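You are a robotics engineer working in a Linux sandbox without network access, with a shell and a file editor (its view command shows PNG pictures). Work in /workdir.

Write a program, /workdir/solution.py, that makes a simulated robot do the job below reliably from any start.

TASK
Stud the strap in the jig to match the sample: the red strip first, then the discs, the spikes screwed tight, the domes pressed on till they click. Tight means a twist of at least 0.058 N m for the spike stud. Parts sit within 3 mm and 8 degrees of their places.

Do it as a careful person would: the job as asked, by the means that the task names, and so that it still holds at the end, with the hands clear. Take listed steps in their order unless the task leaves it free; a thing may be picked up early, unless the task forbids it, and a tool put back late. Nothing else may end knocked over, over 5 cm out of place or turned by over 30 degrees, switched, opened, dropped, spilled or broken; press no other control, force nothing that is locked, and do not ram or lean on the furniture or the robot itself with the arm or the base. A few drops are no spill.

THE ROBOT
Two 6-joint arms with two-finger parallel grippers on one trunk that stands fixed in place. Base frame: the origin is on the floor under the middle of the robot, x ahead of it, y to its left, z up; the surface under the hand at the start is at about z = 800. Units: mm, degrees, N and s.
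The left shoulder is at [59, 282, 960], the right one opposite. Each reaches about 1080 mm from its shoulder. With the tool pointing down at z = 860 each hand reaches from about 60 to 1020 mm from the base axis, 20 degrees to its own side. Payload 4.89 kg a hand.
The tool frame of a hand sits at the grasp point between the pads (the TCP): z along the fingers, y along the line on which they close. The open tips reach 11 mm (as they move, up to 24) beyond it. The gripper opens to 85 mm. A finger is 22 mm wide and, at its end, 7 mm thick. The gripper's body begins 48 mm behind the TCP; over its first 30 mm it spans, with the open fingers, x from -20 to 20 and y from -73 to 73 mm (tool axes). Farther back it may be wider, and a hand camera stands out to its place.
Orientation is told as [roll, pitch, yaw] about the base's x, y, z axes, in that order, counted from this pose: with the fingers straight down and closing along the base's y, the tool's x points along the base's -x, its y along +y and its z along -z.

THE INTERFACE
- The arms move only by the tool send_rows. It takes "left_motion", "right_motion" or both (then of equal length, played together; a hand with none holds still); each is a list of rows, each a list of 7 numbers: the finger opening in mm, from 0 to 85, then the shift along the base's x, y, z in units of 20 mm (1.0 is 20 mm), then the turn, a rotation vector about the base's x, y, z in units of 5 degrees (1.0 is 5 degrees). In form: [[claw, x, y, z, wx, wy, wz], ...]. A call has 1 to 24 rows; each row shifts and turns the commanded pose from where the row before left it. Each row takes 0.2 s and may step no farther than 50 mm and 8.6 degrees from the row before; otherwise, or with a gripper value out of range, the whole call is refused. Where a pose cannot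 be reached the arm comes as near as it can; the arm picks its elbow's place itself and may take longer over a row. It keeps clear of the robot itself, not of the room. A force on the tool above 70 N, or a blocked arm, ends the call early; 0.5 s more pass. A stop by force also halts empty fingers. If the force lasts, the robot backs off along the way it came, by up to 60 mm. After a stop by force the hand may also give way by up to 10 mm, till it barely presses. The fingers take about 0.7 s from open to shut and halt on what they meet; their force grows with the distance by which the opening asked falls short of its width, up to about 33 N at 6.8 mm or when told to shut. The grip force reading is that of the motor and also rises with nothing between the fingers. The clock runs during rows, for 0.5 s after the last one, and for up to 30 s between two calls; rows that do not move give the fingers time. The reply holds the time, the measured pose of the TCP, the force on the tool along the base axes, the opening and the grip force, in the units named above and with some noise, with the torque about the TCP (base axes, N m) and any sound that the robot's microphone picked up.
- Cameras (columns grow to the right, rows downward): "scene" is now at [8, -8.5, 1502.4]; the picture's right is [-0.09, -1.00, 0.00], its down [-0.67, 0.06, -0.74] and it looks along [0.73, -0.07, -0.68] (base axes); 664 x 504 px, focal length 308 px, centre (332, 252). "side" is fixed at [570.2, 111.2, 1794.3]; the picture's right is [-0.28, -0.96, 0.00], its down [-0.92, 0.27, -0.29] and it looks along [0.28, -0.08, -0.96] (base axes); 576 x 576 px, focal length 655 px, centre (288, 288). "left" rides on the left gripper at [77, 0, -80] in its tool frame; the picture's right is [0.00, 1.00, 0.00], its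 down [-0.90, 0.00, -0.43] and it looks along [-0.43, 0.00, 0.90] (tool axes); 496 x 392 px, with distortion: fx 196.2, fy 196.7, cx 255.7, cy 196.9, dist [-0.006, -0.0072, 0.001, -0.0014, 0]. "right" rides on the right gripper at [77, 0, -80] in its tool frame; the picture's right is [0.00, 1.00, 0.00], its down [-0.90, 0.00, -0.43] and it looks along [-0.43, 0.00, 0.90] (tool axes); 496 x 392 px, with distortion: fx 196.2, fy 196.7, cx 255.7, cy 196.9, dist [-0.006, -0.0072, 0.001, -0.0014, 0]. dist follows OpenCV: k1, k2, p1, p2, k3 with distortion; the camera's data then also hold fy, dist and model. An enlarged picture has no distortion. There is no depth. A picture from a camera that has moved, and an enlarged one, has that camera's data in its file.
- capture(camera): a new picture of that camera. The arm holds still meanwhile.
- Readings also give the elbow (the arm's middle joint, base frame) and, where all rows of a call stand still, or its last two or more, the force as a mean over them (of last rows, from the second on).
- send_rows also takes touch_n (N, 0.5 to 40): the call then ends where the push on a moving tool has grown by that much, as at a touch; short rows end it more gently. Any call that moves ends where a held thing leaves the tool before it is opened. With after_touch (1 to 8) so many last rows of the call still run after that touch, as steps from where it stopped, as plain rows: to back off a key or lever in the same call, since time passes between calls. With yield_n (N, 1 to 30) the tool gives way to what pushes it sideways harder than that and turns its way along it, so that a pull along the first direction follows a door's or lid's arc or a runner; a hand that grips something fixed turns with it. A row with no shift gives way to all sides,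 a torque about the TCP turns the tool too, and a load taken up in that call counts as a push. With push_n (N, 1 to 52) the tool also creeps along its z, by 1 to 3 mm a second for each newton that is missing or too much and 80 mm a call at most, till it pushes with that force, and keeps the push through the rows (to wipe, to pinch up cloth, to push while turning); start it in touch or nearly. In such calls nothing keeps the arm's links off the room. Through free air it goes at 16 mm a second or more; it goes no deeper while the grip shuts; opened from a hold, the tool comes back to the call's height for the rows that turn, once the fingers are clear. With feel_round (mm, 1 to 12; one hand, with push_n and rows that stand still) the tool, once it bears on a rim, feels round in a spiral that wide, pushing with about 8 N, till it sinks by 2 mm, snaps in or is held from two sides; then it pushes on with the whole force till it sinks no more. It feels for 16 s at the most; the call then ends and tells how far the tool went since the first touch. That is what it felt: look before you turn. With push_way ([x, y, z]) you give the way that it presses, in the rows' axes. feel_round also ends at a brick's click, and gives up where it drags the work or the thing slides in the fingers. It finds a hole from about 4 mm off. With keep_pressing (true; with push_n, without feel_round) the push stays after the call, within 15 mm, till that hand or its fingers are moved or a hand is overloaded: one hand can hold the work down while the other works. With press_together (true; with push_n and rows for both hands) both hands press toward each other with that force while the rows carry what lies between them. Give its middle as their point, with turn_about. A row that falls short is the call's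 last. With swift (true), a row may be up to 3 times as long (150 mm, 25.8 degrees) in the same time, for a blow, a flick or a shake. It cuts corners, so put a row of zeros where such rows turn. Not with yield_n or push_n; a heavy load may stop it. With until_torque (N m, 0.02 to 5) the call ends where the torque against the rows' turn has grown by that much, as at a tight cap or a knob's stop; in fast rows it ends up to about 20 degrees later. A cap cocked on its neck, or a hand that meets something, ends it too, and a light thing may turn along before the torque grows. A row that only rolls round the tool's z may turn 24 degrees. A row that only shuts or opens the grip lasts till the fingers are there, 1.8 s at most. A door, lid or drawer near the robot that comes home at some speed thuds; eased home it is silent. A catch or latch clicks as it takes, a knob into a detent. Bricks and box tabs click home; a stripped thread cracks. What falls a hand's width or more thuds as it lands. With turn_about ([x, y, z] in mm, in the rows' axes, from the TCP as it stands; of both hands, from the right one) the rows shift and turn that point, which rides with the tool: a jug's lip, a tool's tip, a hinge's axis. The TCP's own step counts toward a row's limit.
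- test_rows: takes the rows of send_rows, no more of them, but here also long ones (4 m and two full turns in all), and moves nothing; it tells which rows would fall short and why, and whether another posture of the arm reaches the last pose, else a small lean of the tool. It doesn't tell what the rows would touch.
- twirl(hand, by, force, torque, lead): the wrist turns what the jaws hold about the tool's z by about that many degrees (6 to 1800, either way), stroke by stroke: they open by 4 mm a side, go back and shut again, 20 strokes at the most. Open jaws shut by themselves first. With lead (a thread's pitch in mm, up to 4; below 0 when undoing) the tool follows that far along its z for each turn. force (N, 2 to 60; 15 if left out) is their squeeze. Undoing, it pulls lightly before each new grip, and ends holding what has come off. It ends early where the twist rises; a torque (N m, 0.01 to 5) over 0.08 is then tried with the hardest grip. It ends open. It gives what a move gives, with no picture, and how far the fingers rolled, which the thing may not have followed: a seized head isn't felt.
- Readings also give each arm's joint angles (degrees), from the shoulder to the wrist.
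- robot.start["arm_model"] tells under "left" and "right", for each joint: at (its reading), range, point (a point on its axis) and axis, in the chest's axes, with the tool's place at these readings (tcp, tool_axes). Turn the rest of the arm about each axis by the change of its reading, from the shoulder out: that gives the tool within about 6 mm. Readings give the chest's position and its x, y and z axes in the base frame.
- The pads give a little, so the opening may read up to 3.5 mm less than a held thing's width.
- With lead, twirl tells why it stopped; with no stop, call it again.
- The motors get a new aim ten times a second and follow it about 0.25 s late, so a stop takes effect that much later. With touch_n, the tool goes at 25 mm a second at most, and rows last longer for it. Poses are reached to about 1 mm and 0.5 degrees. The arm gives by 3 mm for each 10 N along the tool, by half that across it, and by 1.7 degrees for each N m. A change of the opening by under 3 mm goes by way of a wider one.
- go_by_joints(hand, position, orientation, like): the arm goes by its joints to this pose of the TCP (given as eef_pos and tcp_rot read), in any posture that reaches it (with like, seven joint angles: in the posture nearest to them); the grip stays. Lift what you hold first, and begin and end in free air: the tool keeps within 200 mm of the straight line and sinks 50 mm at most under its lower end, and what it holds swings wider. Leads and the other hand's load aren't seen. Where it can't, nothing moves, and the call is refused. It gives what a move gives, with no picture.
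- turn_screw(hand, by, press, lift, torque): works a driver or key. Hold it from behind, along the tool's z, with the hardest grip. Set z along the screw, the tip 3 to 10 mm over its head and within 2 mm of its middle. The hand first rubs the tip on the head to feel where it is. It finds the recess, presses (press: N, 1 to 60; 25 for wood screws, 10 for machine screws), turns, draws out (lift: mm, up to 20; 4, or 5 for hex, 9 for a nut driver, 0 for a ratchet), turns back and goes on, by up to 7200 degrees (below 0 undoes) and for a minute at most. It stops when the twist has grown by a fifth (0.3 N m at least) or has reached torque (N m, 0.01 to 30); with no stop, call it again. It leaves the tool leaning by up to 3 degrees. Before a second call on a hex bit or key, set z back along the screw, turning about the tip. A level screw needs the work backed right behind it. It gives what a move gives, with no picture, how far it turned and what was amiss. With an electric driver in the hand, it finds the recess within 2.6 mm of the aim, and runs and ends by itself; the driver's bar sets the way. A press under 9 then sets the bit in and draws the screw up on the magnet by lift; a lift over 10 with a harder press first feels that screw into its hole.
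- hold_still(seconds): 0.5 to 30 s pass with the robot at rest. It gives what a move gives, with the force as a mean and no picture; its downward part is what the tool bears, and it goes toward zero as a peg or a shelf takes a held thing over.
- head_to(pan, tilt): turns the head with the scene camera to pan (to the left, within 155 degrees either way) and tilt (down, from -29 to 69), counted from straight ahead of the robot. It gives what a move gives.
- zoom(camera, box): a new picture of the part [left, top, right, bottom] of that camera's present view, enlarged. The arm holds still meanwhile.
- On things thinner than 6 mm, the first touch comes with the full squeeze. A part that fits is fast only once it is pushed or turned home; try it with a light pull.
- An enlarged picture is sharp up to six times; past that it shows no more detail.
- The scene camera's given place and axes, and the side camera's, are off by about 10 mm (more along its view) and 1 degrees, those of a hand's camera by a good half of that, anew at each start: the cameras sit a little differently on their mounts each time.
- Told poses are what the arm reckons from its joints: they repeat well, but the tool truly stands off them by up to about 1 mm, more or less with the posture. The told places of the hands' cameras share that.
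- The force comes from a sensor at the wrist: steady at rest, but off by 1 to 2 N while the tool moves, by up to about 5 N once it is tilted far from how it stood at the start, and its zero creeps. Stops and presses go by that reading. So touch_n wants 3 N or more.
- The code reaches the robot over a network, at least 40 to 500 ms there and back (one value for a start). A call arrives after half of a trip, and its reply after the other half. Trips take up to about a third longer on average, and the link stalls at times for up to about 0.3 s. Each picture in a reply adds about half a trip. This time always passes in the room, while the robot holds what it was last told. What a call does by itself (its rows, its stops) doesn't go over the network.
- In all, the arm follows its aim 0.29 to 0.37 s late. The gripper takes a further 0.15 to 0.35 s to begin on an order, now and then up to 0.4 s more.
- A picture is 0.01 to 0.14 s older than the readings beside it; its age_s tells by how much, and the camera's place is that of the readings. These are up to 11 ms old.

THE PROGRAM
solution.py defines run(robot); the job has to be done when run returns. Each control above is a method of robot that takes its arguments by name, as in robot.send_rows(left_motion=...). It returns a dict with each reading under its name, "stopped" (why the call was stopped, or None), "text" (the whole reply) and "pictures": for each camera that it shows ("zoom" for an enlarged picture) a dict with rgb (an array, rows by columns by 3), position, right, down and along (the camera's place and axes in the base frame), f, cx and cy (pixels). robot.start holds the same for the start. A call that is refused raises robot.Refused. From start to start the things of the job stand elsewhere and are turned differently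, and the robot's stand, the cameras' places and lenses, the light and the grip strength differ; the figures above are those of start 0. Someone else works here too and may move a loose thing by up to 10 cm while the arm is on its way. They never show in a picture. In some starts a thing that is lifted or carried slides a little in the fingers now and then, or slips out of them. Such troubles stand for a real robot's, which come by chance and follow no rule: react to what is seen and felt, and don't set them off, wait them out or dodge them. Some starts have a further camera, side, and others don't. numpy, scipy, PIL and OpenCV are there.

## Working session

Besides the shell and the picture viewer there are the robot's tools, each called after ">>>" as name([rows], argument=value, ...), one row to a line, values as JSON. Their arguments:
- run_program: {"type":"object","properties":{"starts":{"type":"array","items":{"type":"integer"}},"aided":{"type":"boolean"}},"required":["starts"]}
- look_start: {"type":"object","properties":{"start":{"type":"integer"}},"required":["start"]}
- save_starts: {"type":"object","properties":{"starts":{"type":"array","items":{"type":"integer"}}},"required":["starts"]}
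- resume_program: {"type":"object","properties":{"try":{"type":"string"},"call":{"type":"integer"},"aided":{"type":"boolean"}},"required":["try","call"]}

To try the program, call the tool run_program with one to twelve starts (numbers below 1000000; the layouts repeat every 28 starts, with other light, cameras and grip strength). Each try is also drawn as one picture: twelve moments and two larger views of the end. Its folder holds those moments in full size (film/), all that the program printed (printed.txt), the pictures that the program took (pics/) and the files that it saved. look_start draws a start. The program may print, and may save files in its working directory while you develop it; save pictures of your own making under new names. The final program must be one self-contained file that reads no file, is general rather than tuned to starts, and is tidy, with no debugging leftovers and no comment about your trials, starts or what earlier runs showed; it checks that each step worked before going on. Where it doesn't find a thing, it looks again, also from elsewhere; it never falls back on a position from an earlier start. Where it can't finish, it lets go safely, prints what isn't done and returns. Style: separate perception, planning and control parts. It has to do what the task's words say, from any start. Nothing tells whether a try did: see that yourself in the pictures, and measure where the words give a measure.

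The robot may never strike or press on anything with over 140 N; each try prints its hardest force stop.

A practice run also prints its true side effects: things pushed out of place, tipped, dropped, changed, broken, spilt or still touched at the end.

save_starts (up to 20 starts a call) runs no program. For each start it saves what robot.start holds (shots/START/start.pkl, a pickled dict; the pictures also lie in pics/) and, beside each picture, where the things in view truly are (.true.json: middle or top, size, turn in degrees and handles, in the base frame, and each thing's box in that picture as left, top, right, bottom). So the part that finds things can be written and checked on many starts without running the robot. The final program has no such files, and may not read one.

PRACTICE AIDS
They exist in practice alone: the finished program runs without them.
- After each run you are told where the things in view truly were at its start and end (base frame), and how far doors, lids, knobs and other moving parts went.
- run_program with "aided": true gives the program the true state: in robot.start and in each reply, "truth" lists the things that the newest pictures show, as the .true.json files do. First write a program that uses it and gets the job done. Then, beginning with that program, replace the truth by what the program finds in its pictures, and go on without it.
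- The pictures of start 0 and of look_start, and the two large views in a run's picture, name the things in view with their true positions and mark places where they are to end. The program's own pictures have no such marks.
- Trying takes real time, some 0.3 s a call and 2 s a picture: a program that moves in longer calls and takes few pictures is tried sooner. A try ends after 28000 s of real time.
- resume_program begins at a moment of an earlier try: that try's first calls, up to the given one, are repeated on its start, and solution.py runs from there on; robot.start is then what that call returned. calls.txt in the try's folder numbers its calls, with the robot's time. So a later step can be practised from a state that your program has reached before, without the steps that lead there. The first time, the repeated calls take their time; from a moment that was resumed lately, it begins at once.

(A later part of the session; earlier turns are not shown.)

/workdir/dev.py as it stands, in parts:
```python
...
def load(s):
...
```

View /workdir/v/a.png

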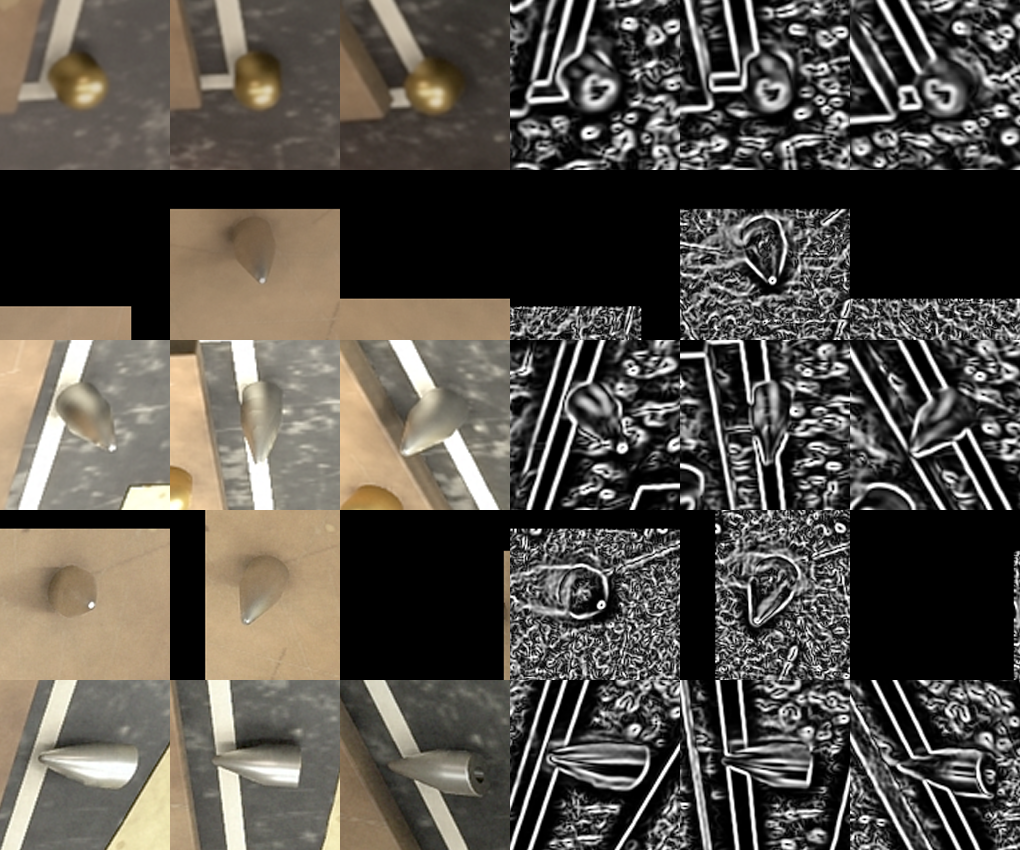

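```bash
cd /workdir && ls && wc -l *.py src/*.py && cat src/a_head.py src/b_shapes.py
```

```text
__pycache__
all_truth.txt
ba0.py
data
dev.py
kin0.py
lib0.py
lib1.py
mont.py
pics
prep.py
runs
shots
solution.py
src
start0
t1.py
t2.py
t3.py
t4.py
t5.py
t6.py
v
   69 ba0.py
   32 dev.py
   38 kin0.py
   30 lib0.py
   34 lib1.py
   14 mont.py
    9 prep.py
   34 solution.py
    9 t1.py
   17 t2.py
   11 t3.py
   42 t4.py
   13 t5.py
   12 t6.py
  104 src/a_head.py
   63 src/b_shapes.py
  233 src/c_percep.py
  764 total
"""Stud the strap in the jig to match the sample.

Perception finds the parts by fitting their outlines to pictures of the hand
cameras, planning picks arm poses within reach, and control moves the hands.
The job at the end of the file ties the three together and checks each step.
Units are mm, degrees and N, in the robot's base frame unless said otherwise.
"""
import itertools
from dataclasses import dataclass, field
from functools import cached_property

import cv2
import numpy as np
from scipy.optimize import least_squares
from scipy.spatial.transform import Rotation

X_AXIS, Y_AXIS, UP = np.eye(3)


class Setback(Exception):
    """A step did not work out; the message says how."""


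# ---------------------------------------------------------------- geometry

def unit(vector):
    return np.asarray(vector, float) / np.linalg.norm(vector)


def flat(vector):
    """The horizontal part of a vector."""
    return np.array([vector[0], vector[1], 0.0])


def gap(a, b):
    """Horizontal distance between two points."""
    return float(np.hypot(a[0] - b[0], a[1] - b[1]))


def turn(axis, degrees):
    return Rotation.from_rotvec(unit(axis) * degrees, degrees=True).as_matrix()


def turn_by(rotation_vector):
    return Rotation.from_rotvec(rotation_vector, degrees=True).as_matrix()


def turn_between(start, end):
    """Rotation vector that takes one orientation to another."""
    return Rotation.from_matrix(end @ start.T).as_rotvec(degrees=True)


def bearing(vector):
    return float(np.degrees(np.arctan2(vector[1], vector[0])))


def direction(heading, tilt=90.0):
    """Unit vector that is tilted from the vertical toward a heading."""
    h, t = np.radians([heading, tilt])
    return np.array([np.sin(t) * np.cos(h), np.sin(t) * np.sin(h), np.cos(t)])


def angle_between(a, b):
    return float(np.degrees(np.arccos(np.clip(unit(a) @ unit(b), -1, 1))))


def upright(heading=0.0, tilt=0.0):
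    """Axes whose z is direction(heading, tilt)."""
    return turn(UP, heading) @ turn(Y_AXIS, tilt)


@dataclass(frozen=True, eq=False)
class Pose:
    """An origin and three axes (the columns)."""
    origin: np.ndarray
    axes: np.ndarray = field(default_factory=lambda: np.eye(3))

    @property
    def z(self):
        return self.axes[:, 2]

    @property
    def tilt(self):
        return angle_between(self.z, UP)

    def to_world(self, points):
        return np.asarray(points, float) @ self.axes.T + self.origin

    def to_local(self, points):
        return (np.asarray(points, float) - self.origin) @ self.axes

    def inverse(self):
        return Pose(-self.origin @ self.axes, self.axes.T)

    def shifted(self, offset):
        return Pose(self.origin + offset, self.axes)

    def turned(self, rotation, pivot):
        return Pose(pivot + rotation @ (self.origin - pivot), rotation @ self.axes)

    def __matmul__(self, other):
        return Pose(self.to_world(other.origin), self.axes @ other.axes)


# ---------------------------------------------------------------- the things

PITCH = 34.0            # between the posts
POST_COUNT = 7
STRAP_TOP = 4.0         # heights above the board's face
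POST_TOP = {"spike": 16.0, "dome": 13.0}
BOARD_HALF = (305.0, 118.0)
BOARD_THICKNESS = 8.7


def ring(radius, height, count=40):
    angles = np.arange(count) * 2 * np.pi / count
    return np.column_stack([radius * np.cos(angles), radius * np.sin(angles), np.full(count, height)])


@dataclass(frozen=True, eq=False)
class Shape:
    """A convex body that stands on its origin, with round rims on flat faces."""
    name: str
    hull: np.ndarray
    rims: tuple = ()    # (centre, radius, +1 on a top face or -1 on a bottom face)

    @classmethod
    def lathed(cls, name, profile, rims=()):
        hull = np.vstack([ring(radius, height) for radius, height in profile])
        return cls(name, hull, tuple((UP * height, radius, side) for radius, height, side in rims))

    @cached_property
    def height(self):
        return float(self.hull[:, 2].max())

    @cached_property
    def width(self):
        return float(np.ptp(self.hull[:, 1]))

    def middle(self, pose):
        return pose.origin + pose.z * self.height / 2

    def lowest(self, pose):
        return float(pose.to_world(self.hull)[:, 2].min())

    def resting(self, point, axes):
        """The pose with these axes whose middle is over a point of the ground."""
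        pose = Pose(point - axes[:, 2] * self.height / 2, axes)
        return pose.shifted(UP * (point[2] - self.lowest(pose)))


def post_shape(name, height):
    return Shape.lathed(name, [(2.0, 0.0), (2.0, height - 1.8), (1.05, height)], [(1.05, height, 1)])


SPIKE = Shape.lathed("spike", [(6.1, 0.0), (6.1, 10.0), (1.5, 24.4), (0.7, 26.0)], [(2.25, 0.0, -1)])
DOME = Shape.lathed("dome", [(7.1, 0.0)] + [(7.1 * np.cos(a), 7.9 + 5.8 * np.sin(a)) for a in np.linspace(0, 1.5, 7)],
                    [(2.25, 0.0, -1)])
DISC = Shape.lathed("disc", [(11.7, 0.0), (11.7, 3.0), (10.2, 4.0)], [(2.75, 4.0, 1)])
STRIP = Shape("strip", np.array(list(itertools.product((-120.0, 120.0), (-15.0, 15.0), (0.0, 3.0)))),
              tuple((np.array([PITCH * k, 0.0, 3.0]), 2.75, 1) for k in range(-3, 4)))
POSTS = {kind: post_shape(kind + " post", top - STRAP_TOP) for kind, top in POST_TOP.items()}

# The ways in which a loose stud can rest: its tilts, and how many headings to try for each.
REST_POSES = {SPIKE: ((0, 1), (8, 8), (90, 28), (107, 28)), DOME: ((0, 1), (90, 16), (180, 1))}
```

```bash
cd /workdir && cat src/c_percep.py && cat lib0.py lib1.py kin0.py
```

```text
# ---------------------------------------------------------------- perception

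class Picture:
    """A picture without distortion, and where its camera was."""

    def __init__(self, data, mount_error=Pose(np.zeros(3))):
        self.rgb = np.ascontiguousarray(data["rgb"][..., :3])
        self.focal = float(data["f"])
        self.centre = np.array([data["cx"], data["cy"]]) - 0.5
        axes = Rotation.from_matrix(np.column_stack([data["right"], data["down"], data["along"]]))
        self.told = Pose(np.array(data["position"], float), axes.as_matrix())
        self.camera = self.told @ mount_error
        self._edge_fields = {}

    def project(self, points):
        local = self.camera.to_local(points)
        return local[..., :2] / np.maximum(local[..., 2:], 1.0) * self.focal + self.centre

    def rays(self, pixels):
        slopes = (pixels - self.centre) / self.focal
        rays = np.concatenate([slopes, np.ones_like(slopes[..., :1])], -1) @ self.camera.axes.T
        return rays / np.linalg.norm(rays, axis=-1, keepdims=True)

    def on_level(self, pixels, z):
        """Where the rays of pixels meet a horizontal plane."""
        rays = self.rays(np.asarray(pixels, float))
        return self.camera.origin + rays * (z - self.camera.origin[2]) / np.minimum(rays[..., 2:], -1e-3)

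    def scale(self, point):
        """Pixels for each mm at a point."""
        return self.focal / max(self.camera.to_local(point)[2], 1.0)

    def contains(self, pixels, margin=0):
        size = np.array(self.rgb.shape[1::-1])
        return np.all((pixels >= margin) & (pixels <= size - 1 - margin), axis=-1)

    def sample(self, pixels, image=None):
        pixels = np.asarray(pixels, np.float32)
        return cv2.remap(self.smooth if image is None else image, pixels[..., 0], pixels[..., 1],
                         cv2.INTER_LINEAR, borderMode=cv2.BORDER_REPLICATE)

    @cached_property
    def smooth(self):
        return cv2.GaussianBlur(self.rgb.astype(np.float32), (0, 0), 0.8)

    def edge_field(self, spread=0.0):
        """Crisp edges as complex numbers: twice their normal's angle, nearly whatever their contrast."""
        spread = round(spread * 2) / 2
        if spread not in self._edge_fields:
            if spread:
                sharp = self.edge_field()
                blurred = cv2.GaussianBlur(np.dstack([sharp.real, sharp.imag]), (0, 0), spread)
                edges = (blurred[..., 0] + 1j * blurred[..., 1]) * np.hypot(1.0, spread / 1.5)
            else:
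                gradient = cv2.Scharr(self.smooth, -1, 1, 0) / 32 + 1j * cv2.Scharr(self.smooth, -1, 0, 1) / 32
                energy = (np.abs(gradient) ** 2).sum(-1)
                edges = (gradient ** 2).sum(-1) / (energy + 2 * cv2.GaussianBlur(energy, (0, 0), 3.5) + 0.3)
            self._edge_fields[spread] = edges.astype(np.complex64)
        return self._edge_fields[spread]


def resample_loop(points, pixels, step):
    """Evenly spaced points of a closed curve, with their normals in the picture."""
    points, pixels = np.vstack([points, points[:1]]), np.vstack([pixels, pixels[:1]])
    sides = np.diff(pixels, axis=0)
    lengths = np.hypot(*sides.T) + 1e-9
    ends = np.cumsum(lengths)
    count = max(int(ends[-1] / step), 6)
    along = (np.arange(count) + 0.5) * ends[-1] / count
    side = np.searchsorted(ends, along)
    back = ((ends[side] - along) / lengths[side])[:, None]
    return points[side + 1] * (1 - back) + points[side] * back, sides[side, ::-1] * [1, -1] / lengths[side, None]


def outline(shape, pose, picture, step):
    """Points on the edges that a shape shows in a picture (about step mm apart), and their normals."""
    step *= picture.scale(pose.origin)
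    hull = pose.to_world(shape.hull)
    pixels = picture.project(hull)
    order = cv2.convexHull(pixels.astype(np.float32), returnPoints=False)[:, 0]
    loops = [resample_loop(hull[order], pixels[order], step)]
    sight = unit(pose.to_local(picture.camera.origin))
    for centre, radius, side in shape.rims:
        if side * sight[2] > 0.3:
            rim = pose.to_world(centre + ring(radius, 0.0, 24))
            loops.append(resample_loop(rim, picture.project(rim), step / 2))
    return tuple(np.vstack(part) for part in zip(*loops))


def edge_weights(normals):
    """What an edge field is multiplied with to tell how well it agrees with these normals."""
    return ((normals[:, 0] - 1j * normals[:, 1]) ** 2).astype(np.complex64)


def agreement(shape, pose, pictures, visible=None):
    """For each picture, how much of the outline lies on edges: about 0 by chance, 0.5 at best."""
    scores = []
    for picture in pictures:
        points, normals = outline(shape, pose, picture, 0.7)
        pixels = picture.project(points)
        keep = picture.contains(pixels, 2) & (visible(points, picture) if visible else True)
        if keep.sum() < 0.25 * len(keep):
            scores.append(0.0)
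            continue
        columns, rows = np.rint(pixels[keep]).astype(int).T
        scores.append(float((picture.edge_field(0.5)[rows, columns] * edge_weights(normals[keep])).real.mean()))
    return np.array(scores)


def agreement_map(shape, pose, pictures, shifts, spread, visible=None):
    """The mean agreement for many small shifts of one pose, tolerant by spread mm."""
    total = np.zeros(len(shifts))
    middle = shape.middle(pose)
    for picture in pictures:
        points, normals = outline(shape, pose, picture, 2.2 * spread)
        if visible:
            keep = visible(points, picture)
            points, normals = points[keep], normals[keep]
        edges = picture.edge_field(spread * picture.scale(middle))
        offsets = np.rint(picture.project(points) - picture.project(middle)).astype(np.int32)
        centres = np.rint(picture.project(middle + shifts)).astype(np.int32)
        columns, rows = (centres[:, None, k] + offsets[:, k] for k in (0, 1))
        inside = (columns >= 0) & (columns < edges.shape[1]) & (rows >= 0) & (rows < edges.shape[0])
        values = edges.take(rows * edges.shape[1] + columns, mode="clip") * inside
        total += (values @ edge_weights(normals)).real / max(len(points), 1)
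    return total / len(pictures)


def nearest_edges(picture, pixels, normals, reach):
    """How far along each normal the nearest clear edge lies (pixels), and how clear it is."""
    steps = np.arange(-np.ceil(reach) - 1.5, np.ceil(reach) + 1.6, 0.5)
    line = pixels[:, None] + steps[None, :, None] * normals[:, None]
    tangents = (normals[:, ::-1] * [1, -1])[:, None]
    profile = sum(picture.sample(line + k * tangents) for k in (-1.2, 0.0, 1.2)) / 3
    slope = np.linalg.norm(profile[:, 2:] - profile[:, :-2], axis=-1)
    before, here, after, offsets = slope[:, :-2], slope[:, 1:-1], slope[:, 2:], steps[2:-2]
    merit = np.sqrt(here) * ((here >= before) & (here > after)) * np.exp(-(offsets / reach) ** 2)
    best = np.arange(len(pixels)), merit.argmax(1)
    fraction = (before[best] - after[best]) / np.minimum(2 * (before[best] + after[best] - 2 * here[best]), -1e-6)
    clarity = (merit[best] > 0) * here[best] / (here[best] + 3.0)
    return offsets[best[1]] + 0.5 * np.clip(fraction, -0.5, 0.5), clarity


def fit_outline(shape, pose, pictures, freedom, reaches=(1.2, 0.9, 0.7, 0.5, 0.4, 0.3), visible=None):
    """Move a pose until its outline lies on the pictures' edges.

    freedom tells how far it may well be off: three shifts (mm) and three turns (degrees).
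    """
    stiffness = np.diag(1.0 / np.maximum(freedom, 1e-3) ** 2)
    moved = np.zeros(6)
    for reach in reaches:
        pivot = shape.middle(pose)
        normal_matrix, pull = stiffness.copy(), -stiffness @ moved
        for picture in pictures:
            scale = picture.scale(pivot)
            points, normals = outline(shape, pose, picture, max(0.5, 1.5 / scale))
            pixels = picture.project(points)
            offsets, clarity = nearest_edges(picture, pixels, normals, max(reach * scale, 1.5))
            clarity = clarity * picture.contains(pixels, 4) * (visible(points, picture) if visible else 1.0)
            by_shift = np.column_stack([((picture.project(points + 0.1 * axis) - pixels) * normals).sum(1)
                                        for axis in np.eye(3)]) / (0.1 * scale)
            slopes = np.hstack([by_shift, np.radians(np.cross(points - pivot, by_shift))])
            offsets = offsets / scale
            weights = clarity / (1 + (offsets / (0.5 * reach)) ** 2) / 0.3 ** 2
            normal_matrix += slopes.T @ (slopes * weights[:, None])
            pull += slopes.T @ (weights * offsets)
        step = np.linalg.solve(normal_matrix, pull)
        moved += step
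        pose = pose.turned(turn_by(step[3:]), pivot).shifted(step[:3])
    return pose


def grid(half, step, heights=(0.0,)):
    """Shifts that cover a square."""
    line = np.arange(-half, half + 1e-6, step)
    return np.array(list(itertools.product(line, line, heights)))


@dataclass(eq=False)
class Sighting:
    shape: Shape
    pose: Pose
    score: float

    @property
    def middle(self):
        return self.shape.middle(self.pose)


def rest_axes(shape):
    return [upright(360.0 * k / count, tilt) for tilt, count in REST_POSES[shape] for k in range(count)]


def refine_stud(shape, pose, pictures):
    pose = fit_outline(shape, pose, pictures, (2, 2, 1, 8, 8, 15), (1.6, 1.3, 1.0, 0.8, 0.6, 0.5, 0.4, 0.3))
    return Sighting(shape, pose, float(agreement(shape, pose, pictures).mean()))


def apart(sightings, distance):
    """The best sightings, no two of them closer than the distance."""
    kept = []
    for sighting in sorted(sightings, key=lambda s: -s.score):
        if all(gap(sighting.middle, other.middle) > distance for other in kept):
            kept.append(sighting)
    return kept


def search_studs(pictures, centre, half, ground, shapes=(SPIKE, DOME), most=14):
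    """Studs that rest in a square, likeliest first; ground gives the height under points."""
    tiles = int(np.ceil(half / 24))
    reach = half / tiles
    guesses = []
    for offset in grid(half - reach, 2 * reach):
        places = centre + offset + grid(reach, 1.0)
        places[:, 2] = ground(places)
        anchor = np.append((centre + offset)[:2], places[:, 2].mean())
        for shape in shapes:
            for axes in rest_axes(shape):
                pose = shape.resting(anchor, axes)
                scores = agreement_map(shape, pose, pictures, places - anchor, 0.7)
                for _ in range(2):
                    best = scores.argmax()
                    guesses.append(Sighting(shape, pose.shifted(places[best] - anchor), scores[best]))
                    scores[np.linalg.norm(places - places[best], axis=1) < 10] = -1
    refined = []
    for spot in apart(guesses, 9)[:most]:
        for shape in shapes:
            rivals = [g for g in guesses if g.shape is shape and gap(g.middle, spot.middle) <= 9]
            rivals.sort(key=lambda g: -g.score)
            refined += [refine_stud(shape, rival.pose, pictures) for rival in rivals[:3]]
    return apart(refined, 10)


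import numpy as np, cv2, pickle, time
from scipy.spatial.transform import Rotation as Rot
R0=np.diag([-1.,1.,-1.])
def rpy2R(r): return Rot.from_euler('xyz',r,degrees=True).as_matrix()@R0
def R2rpy(R): return Rot.from_matrix(R@R0).as_euler('xyz',degrees=True)
class Arm:
    def __init__(s,robot,side):
        s.r=robot;s.side=side;s.last=robot.start
        s.p=np.array(robot.start[side+'_eef_pos'],float);s.R=rpy2R(robot.start[side+'_tcp_rot']);s.g=min(85,robot.start[side+'_grip_width'])
    def pos(s): return np.array(s.last[s.side+'_eef_pos'],float)
    def rot(s): return rpy2R(s.last[s.side+'_tcp_rot'])
    def sync(s): s.p=s.pos();s.R=s.rot()
    def show(s,tag=''):
        l=s.last;k=s.side
        print(tag,'t',l['t'],l[k+'_eef_pos'],l[k+'_tcp_rot'],'F',l[k+'_force'],'T',l[k+'_ft_torque'],'g',l[k+'_grip_width'],l[k+'_grip_force'],'J',l[k+'_joint angles'],l['stopped'],list(l['pictures']))
    def rows(s,rows,**kw):
        s.last=s.r.send_rows(**{s.side+'_motion':[[float(x) for x in r] for r in rows]},**kw);return s.last
    def move(s,p=None,R=None,g=None,step=35,ang=7,**kw):
        p=s.p if p is None else np.array(p,float);R=s.R if R is None else R
        if g is not None: s.g=g
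        d=p-s.p;w=Rot.from_matrix(R@s.R.T).as_rotvec(degrees=True)
        n=max(1,int(np.ceil(max(np.linalg.norm(d)/step,np.linalg.norm(w)/ang))))
        row=[s.g,*(d/n/20),*(w/n/5)]
        while n>0:
            k=min(n,24);s.rows([row]*k,**kw);n-=k
            if s.last['stopped']: s.sync();return s.last
        s.p=p;s.R=R
        return s.last
    def grip(s,g):
        s.g=g;return s.rows([[g,0,0,0,0,0,0]])
from kin0 import *
Z=np.array([0,0,1.])
def unit(v): return np.asarray(v,float)/np.linalg.norm(v)
def rot(ax,deg): return Rot.from_rotvec(unit(ax)*deg,degrees=True).as_matrix()
def tool(heading,lean=0.):
    return rot(Z,heading)@rot([0,1,0],-lean)@R0
class Rig:
    def __init__(s,robot):
        s.r=robot;s.arms={k:Arm(robot,k) for k in('left','right')};s.kin={k:Kin(robot.start,k) for k in s.arms};s.shots=[]
        s.mount={}
        for k,a in s.arms.items():
            p=robot.start['pictures'][k];C=np.array([p['right'],p['down'],p['along']]).T
            s.mount[k]=(a.R.T@(p['position']-a.p),a.R.T@C)
    def zoom(s,k,target,width,tag):
        a=s.arms[k];t,M=s.mount[k];R=a.rot();c=(R@M).T@(np.array(target,float)-a.pos()-R@t)
        u,v=255.7+196.2*c[0]/c[2],196.9+196.7*c[1]/c[2];hw=max(41.5,196.2*width/2/c[2]);hh=hw*388/496
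        u=np.clip(u,hw,496-hw);v=np.clip(v,hh,392-hh)
        r=s.r.zoom(camera=k,box=[float(u-hw),float(v-hh),float(u+hw),float(v+hh)]);p=dict(r['pictures']['zoom'])
        p.update(side=k,tag=tag,tcp=a.pos(),R=R,truth=r.get('truth'),target=np.array(target,float),joints=a.last[k+'_joint angles']);s.shots.append(p);return p
    def viewpose(s,k,target,dist,heading,obl,lean=0):
        R=tool(heading,lean);d=rot(Z,heading)@np.array([np.sin(np.radians(obl)),0,-np.cos(np.radians(obl))])
        return np.array(target,float)-dist*d-R@s.mount[k][0],R
    def go(s,k,p,R,g=None,settle=2):
        q,m=s.kin[k].ik(p,R)
        if m<4 or abs(q[6])>170: print('UNREACHABLE',k,p,q,m);return False
        a=s.arms[k];a.move(p,R,g=g,step=45,ang=8)
        if settle: a.rows([[a.g,0,0,0,0,0,0]]*settle)
        return True
    def save(s,n='shots.pkl'): pickle.dump(dict(shots=s.shots,start=s.r.start),open(n,'wb'))
def things(r,name): return [t for t in r['truth'] if name in t['name']] if isinstance(r['truth'],list) else [t for t in r['truth']['things'] if name in t['name']]
def board_frame(start):
    t=things(start,'red leather')[0];c=np.array(t['centre']);d=np.mean([x['centre'] for x in things(start,'concho')],0)
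    e=np.array([0,np.sign(d[1]-c[1]),0.]);n=np.cross(Z,e)
    o=c-80*n;o[2]=809;return o,e,n
import numpy as np
from lib0 import *
class Kin:
    def __init__(s,start,side):
        m=start['arm_model'][side];P=np.array(m['point']);A=np.array(m['axis'])
        s.m=m
        s.base=np.array(start['chest position'])+P[0]
        s.sg=np.sign(A[0][2]); n=A[1]
        flat=lambda v:v-n*(v@n)
        s.l1=np.linalg.norm(flat(P[3]-P[1]));s.l2=np.linalg.norm(flat(P[4]-P[3]))
        s.off=(P[5]-P[0])@n; s.d5=np.linalg.norm(P[6]-P[5]-A[6]*((P[6]-P[5])@A[6]))
        s.d6=abs((np.array(m['tcp'])-P[5])@A[6])
    def fk(s,q):
        m=s.m;R=np.array(m['tool_axes']).T;p=np.array(m['tcp'])
        for i in reversed(range(7)):
            r=Rot.from_rotvec(np.array(m['axis'][i])*(q[i]-m['at'][i]),degrees=True).as_matrix()
            p=r@(p-m['point'][i])+m['point'][i];R=r@R
        return p+[0,0,960],R
    def ik(s,p,R):
        z=R[:,2];W=p-s.d6*z-s.base
        r=np.hypot(*W[:2]);phi=np.arctan2(W[1],W[0])-np.arcsin(s.off/r)
        er=np.array([np.cos(phi),np.sin(phi),0]);el=np.array([-np.sin(phi),np.cos(phi),0])
        a5=np.cross(z,el);a5/=np.linalg.norm(a5)
        P=W-s.d5*a5;u,v=P@er,P[2];D=np.hypot(u,v)
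        c=(D*D-s.l1**2-s.l2**2)/(2*s.l1*s.l2)
        q3=np.arccos(np.clip(c,-1,1));q1=np.arctan2(u,v)-np.arctan2(s.l2*np.sin(q3),s.l1+s.l2*np.cos(q3))
        q4=q1+q3-np.arctan2(-a5[2],a5@er)
        q5=np.arccos(s.sg*z@el)
        q6=np.arctan2(-(R[:,1]@a5),-(R[:,0]@a5))*-s.sg
        return np.degrees([s.sg*phi,q1,0,q3,q4,q5,q6]),s.l1+s.l2-D
if __name__=='__main__':
    np.set_printoptions(precision=2,suppress=True,linewidth=200)
    d=pickle.load(open('shots/3/start.pkl','rb'))
    for k in ('left','right'):
        K=Kin(d,k);print(K.base,K.sg,K.l1,K.l2,K.off,K.d5,K.d6)
        for i in range(4):
            q=np.array(K.m['at'])+np.random.uniform(-30,30,7)*[1,1,0,1,1,1,3]
            print(q,K.ik(*K.fk(q)))
```

```bash
cd /workdir && cat solution.py ba0.py prep.py dev.py
```

```text
import sys; sys.path.insert(0,'/workdir')
from lib1 import *
def run(robot):
    g=Rig(robot);o,e,n=board_frame(robot.start)
    def head(k,T): b=g.kin[k].base;return np.degrees(np.arctan2(T[1]-b[1],T[0]-b[0]))
    def near(T): return 'left' if T[1]>0 else 'right'
    def park(k): g.arms[k].sync();g.go(k,np.array([500,(1 if k=='left' else -1)*420,1080.]),tool(0),settle=0)
    def closeup(k,T,tag,width,up=55,rolls=(-50,0,50)):
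        h=head(k,T);a=g.arms[k];a.sync()
        for lean in (0,5,10,15,20,25,30,35):
            R=tool(h,lean);P=T-R[:,2]*up
            if g.kin[k].ik(P,R)[1]>8: break
        for r in rolls:
            g.go(k,P,R@rot(Z,r),settle=0);g.zoom(k,T,width,tag)
    for k in g.arms: park(k)
    ks=near(o-300*e)
    for k,sg in(('left',1),('right',-1)):
        T=o+[-110,sg*90,0];h=head(k,T)
        for dh,obl,lean,dist in[(0,10,0,200),(-70,20,0,190),(-45,45,25,220),(0,45,25,220),(45,45,25,220),(70,20,0,190),(0,0,-15,190)]:
            if g.go(k,*g.viewpose(k,T,dist,h+dh,obl,lean),settle=0): g.zoom(k,T,220,'cal')
        if k==ks:
            for a,b in((-160,50),(-330,50),(-330,-120),(-160,-120)):
                T=o+a*e+b*n;h=head(k,T);R=tool(h,15);g.arms[k].sync()
                for off in([-110,-150,230],[-210,0,200],[-110,150,230]):
                    P=T+rot(Z,h)@off-R@g.mount[k][0]
                    if g.go(k,P,R,settle=0): g.zoom(k,T,250,'survey')
            for t in things(robot.start,' stud'): closeup(k,np.array(t['centre'],float),t['name'],60)
        else:
            for t in things(robot.start,'concho')[:2]: closeup(k,np.array(t['centre'],float),t['name'],60,rolls=(-40,40))
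        closeup(k,o+[0,sg*68,12],'post',60,rolls=(-40,40));closeup(k,o+[0,sg*34,12],'post',60,rolls=(-40,40))
        closeup(k,o+80*n+[0,sg*30,11],'strip',300,up=90,rolls=(0,sg*40))
        closeup(k,o-80*n+[0,sg*30,11],'sample',300,up=120,rolls=(0,))
        park(k)
    g.save()
from lib1 import *
from scipy.optimize import least_squares
import sys
np.set_printoptions(precision=3,suppress=True,linewidth=200)
class View:
    def __init__(s,p,fix=np.zeros(6)):
        s.p=p;s.rgb=p['rgb'];s.f=p['f'];s.c=np.array([p['cx'],p['cy']])
        C=np.array([p['right'],p['down'],p['along']]).T;U,_,V=np.linalg.svd(C);s.C0=U@V;s.o0=np.array(p['position'],float);s.set(fix)
    def set(s,fix):
        s.C=s.C0@Rot.from_rotvec(fix[3:6],degrees=True).as_matrix();s.o=s.o0+s.C0@fix[:3]
    def project(s,P):
        c=(np.asarray(P)-s.o)@s.C;return c[...,:2]/c[...,2:]*s.f+s.c
    def ray(s,uv):
        d=np.concatenate([(uv-s.c)/s.f,np.ones(uv.shape[:-1]+(1,))],-1)@s.C.T;return d/np.linalg.norm(d,axis=-1,keepdims=True)
    def H(s,centre,size,scale):
        # ortho pixel -> picture pixel
        A=np.array([[1/scale,0,centre[0]-size/2-s.o[0]],[0,-1/scale,centre[1]+size/2-s.o[1]],[0,0,centre[2]-s.o[2]]])
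        K=np.array([[s.f,0,s.c[0]],[0,s.f,s.c[1]],[0,0,1]]);return K@s.C.T@A
def flatten(g,sig):
    g=g.astype(np.float32);d=g-cv2.GaussianBlur(g,(0,0),sig);sd=np.sqrt(cv2.GaussianBlur(d*d,(0,0),sig*2)+9)
    return np.clip(128+45*d/sd,0,255).astype(np.uint8)
def tracks(views,T,size=200,scale=2.5):
    N=int(size*scale);ims=[];Hs=[];ok=[]
    for v in views:
        H=v.H(T,size,scale);Hs.append(H);g=cv2.cvtColor(v.rgb,cv2.COLOR_RGB2GRAY)
        ims.append(flatten(cv2.warpPerspective(g,H,(N,N),flags=cv2.WARP_INVERSE_MAP|cv2.INTER_CUBIC,borderMode=cv2.BORDER_REPLICATE),8))
        ok.append(cv2.erode(cv2.warpPerspective(np.ones_like(g),H,(N,N),flags=cv2.WARP_INVERSE_MAP),np.ones((25,25)),borderValue=0))
    pts=cv2.goodFeaturesToTrack(ims[0],300,0.05,12,mask=ok[0],blockSize=9).reshape(-1,2).astype(int)
    obs=np.full((len(views),len(pts),2),np.nan);r=12;S=36
    for j,im in enumerate(ims):
        pad=cv2.copyMakeBorder(im,S+r,S+r,S+r,S+r,cv2.BORDER_CONSTANT,value=128)
        for i,(x,y) in enumerate(pts):
            t=ims[0][y-r:y+r+1,x-r:x+r+1]
            m=cv2.matchTemplate(pad[y:y+2*(S+r)+1,x:x+2*(S+r)+1],t,cv2.TM_CCOEFF_NORMED)
            _,best,_,(a,b)=cv2.minMaxLoc(m)
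            if best<.75 or min(a,b)==0 or max(a,b)==2*S: continue
            dx=(m[b,a-1]-m[b,a+1])/(2*(m[b,a-1]+m[b,a+1]-2*best));dy=(m[b-1,a]-m[b+1,a])/(2*(m[b-1,a]+m[b+1,a]-2*best))
            m2=m.copy();m2[max(b-4,0):b+5,max(a-4,0):a+5]=0
            q=np.array([x+a-S+dx,y+b-S+dy,1])
            if m2.max()>best-.1 or not(0<=q[0]<N-1 and 0<=q[1]<N-1) or not ok[j][int(q[1]),int(q[0])]: continue
            h=Hs[j]@q;obs[j,i]=h[:2]/h[2]
    return obs[:,np.isfinite(obs[...,0]).sum(0)>=4],ims
def solve(views,obs,extra=False,verbose=True):
    w=np.isfinite(obs[...,0]).astype(float);o=np.nan_to_num(obs);f0=[v.f for v in views];c0=[v.c.copy() for v in views]
    def res(x):
        for v,f,c in zip(views,f0,c0):
            v.set(x)
            if extra: v.f=f*(1+x[6]/100);v.c=c+x[7:9]
        D=np.array([v.ray(u) for v,u in zip(views,o)]);O=np.array([v.o for v in views])
        M=(np.eye(3)-D[...,:,None]*D[...,None,:])*w[...,None,None]
        P=np.linalg.solve(M.sum(0)+1e-9*np.eye(3),np.einsum('vnij,vj->ni',M,O)[...,None])[...,0]
        return np.array([v.project(P) for v in views])-o,P
    x=np.zeros(9 if extra else 6)
    for lim in(6,2,1.2,.8):
        x=least_squares(lambda x:(res(x)[0]*w[...,None]).ravel(),x,loss='soft_l1',f_scale=lim/3,diff_step=None,x_scale=1).x
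        r,P=res(x);e=np.linalg.norm(r,axis=-1)
        bad=(e*w>lim).any(0);w[:,bad]=0 if lim<3 else w[:,bad]
    good=w.sum(0)>0
    if verbose: print('n',good.sum(),'of',len(good),'rms',np.sqrt((e**2*w).sum()/w.sum()).round(3),'x',x,'per view',w.sum(1).astype(int),'\n   mean',((r*w[...,None]).sum(1)/(w.sum(1)[:,None]+1e-9)).round(2).tolist())
    return x,P[good]
if __name__=='__main__':
  for f in sys.argv[1:]:
    D=pickle.load(open(f,'rb'))
    for k in('left','right'):
        ps=[p for p in D['shots'] if p['side']==k and p['tag']=='cal'];vs=[View(p) for p in ps]
        obs,ims=tracks(vs,ps[0]['target']-[0,0,4])
        x,P=solve(vs,obs);print('   z',np.histogram(P[:,2],np.arange(797.75,822,.5))[0], np.median(P[P[:,2]<803,2]))
        solve([View(p) for p in ps],obs,True)
        cv2.imwrite('v/a.png',cv2.resize(np.vstack([np.hstack(ims[:3]),np.hstack(ims[3:6])]),None,fx=.7,fy=.7))
from ba0 import *
import os
for f in sys.argv[1:]:
    D=pickle.load(open(f+'/shots.pkl','rb'));D['fix']={}
    for k in('left','right'):
        ps=[p for p in D['shots'] if p['side']==k and p['tag']=='cal'];vs=[View(p) for p in ps]
        obs,ims=tracks(vs,ps[0]['target']-[0,0,4])
        x,P=solve(vs,obs,verbose=False);D['fix'][k]=x;print(f,k,len(P),obs.shape[1],x,np.median(P[P[:,2]<804,2]).round(2))
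    os.makedirs('data',exist_ok=True);pickle.dump(D,open('data/%s.pkl'%f.split('start')[1],'wb'))
import glob,pickle,time,sys
def source(): return ''.join(open(f).read() for f in sorted(glob.glob('/workdir/src/*.py')))
exec(compile(source(),'src','exec'))
np.set_printoptions(precision=2,suppress=True,linewidth=220)
def tthings(r,name):
    T=r['truth'];T=T if isinstance(T,list) else T['things']
    return [t for t in T if name in t['name']]
def load(s):
    D=pickle.load(open(f'/workdir/data/{s}.pkl','rb'))
    def pic(p):
        x=D['fix'][p['side']];p=dict(p);p['cx']+=.5;p['cy']+=.5
        q=Picture(p,Pose(x[:3],turn_by(x[3:])));q.d=p;return q
    D['pics']=lambda t:[pic(p) for p in D['shots'] if t in p['tag']]
    c=np.array(tthings(D['start'],'red leather')[0]['centre']);d=np.mean([x['centre'] for x in tthings(D['start'],'concho')],0)
    e=np.array([0,np.sign(d[1]-c[1]),0.]);n=np.cross(UP,e);o=c-80*n;o[2]=809
    D['board']=Pose(o,np.column_stack([e,n,UP]))
    return D
def draw(pic,items,crop=None,size=240,gamma=.7):
    im=(255*(pic.rgb/255.)**gamma).astype(np.uint8)
    if crop is not None:
        c=pic.project(crop[0]);h=crop[1]*pic.scale(crop[0]);k=size/(2*h);M=np.array([[k,0,size/2-k*c[0]],[0,k,size/2-k*c[1]]])
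        im=cv2.warpAffine(im,M,(size,size),flags=cv2.INTER_CUBIC)
    else: M=np.eye(3)[:2]
    for sh,po in items:
        for u in pic.project(outline(sh,po,pic,1.5)[0]):
            u=M@[*u,1];cv2.circle(im,(int(u[0]*16),int(u[1]*16)),10,(0,255,0),-1,cv2.LINE_AA,4)
    return im
def sheet(ims,cols,out='/workdir/v/a.png'):
    ims=list(ims);h=max(i.shape[0] for i in ims);w=max(i.shape[1] for i in ims)
    ims=[cv2.copyMakeBorder(i,0,h-i.shape[0],0,w-i.shape[1],0) for i in ims]
    ims+=[np.zeros_like(ims[0])]*(-len(ims)%cols)
    cv2.imwrite(out,np.vstack([np.hstack(ims[i:i+cols]) for i in range(0,len(ims),cols)])[...,::-1])
```

```bash
cd /workdir && python -c "
import pickle,json
d=pickle.load(open('shots/3/start.pkl','rb'))
print(d.keys())
print(d['text'])
print(json.dumps(d['arm_model']))
"; ls shots/3 shots/3/pics; cat shots/3/pics/000_scene.true.json | python -c "
import json,sys
T=json.load(sys.stdin)
T=T if isinstance(T,list) else T.get('things',T)
for t in T: print(t)
"; ls runs
```

```text
dict_keys(['stopped', 'text', 't', 'left_eef_pos', 'left_tcp_rot', 'left_force', 'left_ft_torque', 'left_grip_width', 'left_grip_force', 'left_joint angles', 'left_elbow', 'right_eef_pos', 'right_tcp_rot', 'right_force', 'right_ft_torque', 'right_grip_width', 'right_grip_force', 'right_joint angles', 'right_elbow', 'chest position', 'chest axes', 'head pan, tilt', 'pictures', 'arm_model'])
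t: 0.0
left_eef_pos: [610.7, 261.8, 1072.6]
left_tcp_rot: [0.0, 0.0, -0.1]
left_force: [0.0, 0.0, 0.0]
left_ft_torque: [0.0, 0.0, 0.0]
left_grip_width: 85.3
left_grip_force: 0.0
left_joint angles: [2.5, 9.5, 0.0, 89.9, 99.5, 90.0, 2.4]
left_elbow: [130.0, 409.9, 1378.9]
right_eef_pos: [522.9, -201.5, 1151.4]
right_tcp_rot: [0.0, 0.0, 0.0]
right_force: [0.0, 0.0, 0.0]
right_ft_torque: [0.0, 0.0, 0.0]
right_grip_width: 85.3
right_grip_force: 0.0
right_joint angles: [10.1, 0.3, 0.0, 88.5, 88.8, 90.0, 10.1]
right_elbow: [61.1, -412.7, 1385.1]
chest position: [-0.1, 0.1, 960.0]
chest axes: [[1.0, 0.0, 0.0], [0.0, 1.0, 0.0], [0.0, 0.0, 1.0]]
head pan, tilt: [1.5, 47.9]
{"left": {"at": [2.5, 9.53, 0.0, 89.95, 99.48, 89.96, 2.43], "range": [[-170.0, 170.0], [-95.0, 112.0], [0.0, 0.0], [2.0, 164.0], [-66.0, 273.0], [-170.0, 170.0], [-175.0, 175.0]], "point": [[60.0, 420.0, 0.0], [54.0, 282.1, 0.0], [54.0, 282.1, 0.0], [130.0, 409.9, 419.1], [516.3, 393.1, 354.6], [510.7, 266.2, 354.6], [610.6, 261.8, 254.6]], "axis": [[0.0, 0.0, -1.0], [0.0436, 0.9991, 0.0], [0.0, 0.0, 0.0], [0.0436, 0.9991, 0.0], [-0.0436, -0.9991, 0.0], [0.9991, -0.0436, 0.0], [0.0, 0.0007, 1.0]], "slides": [false, false, false, false, false, false, false], "tcp": [610.6, 261.7, 112.6], "tool_axes": [[-1.0, 0.0012, 0.0], [0.0012, 1.0, -0.0007], [0.0, -0.0007, -1.0]]}, "right": {"at": [10.08, 0.29, 0.0, 88.46, 88.77, 90.03, 10.08], "range": [[-170.0, 170.0], [-95.0, 112.0], [0.0, 0.0], [2.0, 164.0], [-66.0, 273.0], [-170.0, 170.0], [-175.0, 175.0]], "point": [[60.0, -420.0, 0.0], [35.9, -284.1, 0.0], [35.9, -284.1, 0.0], [60.9, -412.7, 425.0], [446.8, -344.2, 433.5], [424.6, -219.1, 433.5], [523.1, -201.7, 333.5]], "axis": [[0.0, 0.0, 1.0], [-0.175, 0.9846, 0.0], [0.0, 0.0, 0.0], [-0.175, 0.9846, 0.0], [0.175, -0.9846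, 0.0], [-0.9846, -0.175, -0.0003], [0.0004, -0.0004, -1.0]], "slides": [false, false, false, false, false, false, false], "tcp": [523.1, -201.7, 191.5], "tool_axes": [[-1.0, 0.0001, -0.0004], [0.0001, 1.0, -0.0004], [0.0004, -0.0004, -1.0]]}}
shots/3:
pics
start.pkl

shots/3/pics:
000_left.json
000_left.png
000_left.true.json
000_right.json
000_right.png
000_right.true.json
000_scene.json
000_scene.png
000_scene.true.json
000_side.json
000_side.png
000_side.true.json
{'name': 'red leather strip', 'centre': [535.0, 90.0, 818.0], 'size': [240.0, 30.0, 3.0], 'yaw': -90.0, 'tilt': 0, 'foot_top_z': [817.0, 820.0], 'box': [249, 267, 342, 280]}
{'name': 'brass concho disc', 'centre': [575.0, 290.0, 819.0], 'size': [24.0, 24.0, 4.0], 'yaw': 90.0, 'tilt': 0, 'foot_top_z': [817.0, 821.0], 'box': [219, 256, 228, 263]}
{'name': 'teal concho disc', 'centre': [575.0, 350.0, 819.0], 'size': [24.0, 24.0, 4.0], 'yaw': 90.0, 'tilt': 0, 'foot_top_z': [817.0, 821.0], 'box': [197, 255, 206, 263]}
{'name': 'teal concho disc', 'centre': [650.0, 290.0, 819.0], 'size': [24.0, 24.0, 4.0], 'yaw': 90.0, 'tilt': 0, 'foot_top_z': [817.0, 821.0], 'box': [226, 237, 235, 243]}
{'name': 'brass concho disc', 'centre': [650.0, 350.0, 819.0], 'size': [24.0, 24.0, 4.0], 'yaw': 90.0, 'tilt': 0, 'foot_top_z': [817.0, 821.0], 'box': [205, 236, 214, 242]}
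{'name': 'spike stud', 'centre': [686.0, -128.0, 822.0], 'size': [12.0, 12.0, 26.0], 'yaw': -163.0, 'tilt': 0, 'foot_top_z': [809.0, 835.0]}
{'name': 'spike stud', 'centre': [692.0, -180.0, 822.0], 'size': [12.0, 12.0, 26.0], 'yaw': -44.0, 'tilt': 0, 'foot_top_z': [809.0, 835.0]}
{'name': 'spike stud', 'centre': [589.0, -90.0, 822.0], 'size': [12.0, 12.0, 26.0], 'yaw': 110.0, 'tilt': 0, 'foot_top_z': [809.0, 835.0]}
{'name': 'spike stud', 'centre': [630.0, -210.0, 822.0], 'size': [12.0, 12.0, 26.0], 'yaw': 135.0, 'tilt': 0, 'foot_top_z': [809.0, 835.0]}
{'name': 'dome stud', 'centre': [592.0, -245.0, 808.0], 'size': [14.0, 14.0, 14.0], 'yaw': -20.0, 'tilt': 0, 'foot_top_z': [801.0, 815.0]}
{'name': 'dome stud', 'centre': [745.0, -204.0, 807.0], 'size': [14.0, 14.0, 14.0], 'yaw': -91.0, 'tilt': 90, 'foot_top_z': [798.0, 816.0]}
{'name': 'dome stud', 'centre': [600.0, -176.0, 816.0], 'size': [14.0, 14.0, 14.0], 'yaw': 160.0, 'tilt': 0, 'foot_top_z': [809.0, 822.0]}
{'name': 'waist strap', 'centre': [615.0, 90.0, 817.0], 'size': [280.0, 42.0, 16.0], 'yaw': -90.0, 'tilt': 0, 'foot_top_z': [809.0, 825.0], 'box': [248, 245, 349, 259]}
{'name': 'studding board', 'centre': [615.0, 90.0, 810.0], 'size': [610.0, 236.0, 20.0], 'yaw': -90.0, 'tilt': 0, 'foot_top_z': [800.0, 820.0], 'box': [176, 222, 414, 293]}
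{'name': 'sample card', 'centre': [695.0, 90.0, 828.0], 'size': [300.0, 66.0, 38.0], 'yaw': -90.0, 'tilt': 0, 'foot_top_z': [809.0, 847.0], 'box': [249, 220, 352, 242]}
{'name': 'iron pattern weight', 'centre': [540.0, 450.0, 824.0], 'size': [66.0, 66.0, 48.0], 'yaw': 90.0, 'tilt': 0, 'foot_top_z': [800.0, 848.0], 'box': [146, 259, 175, 282]}
003_start3
004_start3
005_start3
006_start0
006_start3
007_start0
008_start0
009_start0
010_start11
010_start17
010_start19
010_start21
010_start22
010_start3
010_start4
010_start6
```

>>> look_start(start=3)

```text
t: 0.0
left_eef_pos: [610.7, 261.8, 1072.6]
left_tcp_rot: [0.0, 0.0, -0.1]
left_force: [0.0, 0.0, 0.0]
left_ft_torque: [0.0, 0.0, 0.0]
left_grip_width: 85.3
left_grip_force: 0.0
left_joint angles: [2.5, 9.5, 0.0, 89.9, 99.5, 90.0, 2.4]
left_elbow: [130.0, 409.9, 1378.9]
right_eef_pos: [522.9, -201.5, 1151.4]
right_tcp_rot: [0.0, 0.0, 0.0]
right_force: [0.0, 0.0, 0.0]
right_ft_torque: [0.0, 0.0, 0.0]
right_grip_width: 85.3
right_grip_force: 0.0
right_joint angles: [10.1, 0.3, 0.0, 88.5, 88.8, 90.0, 10.1]
right_elbow: [61.1, -412.7, 1385.1]
chest position: [-0.1, 0.1, 960.0]
chest axes: [[1.0, 0.0, 0.0], [0.0, 1.0, 0.0], [0.0, 0.0, 1.0]]
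head pan, tilt: [1.5, 47.9]
pictures: runs/011_start3/pics/000_scene.png, runs/011_start3/pics/000_right.png, runs/011_start3/pics/000_left.png, runs/011_start3/pics/000_side.png
```

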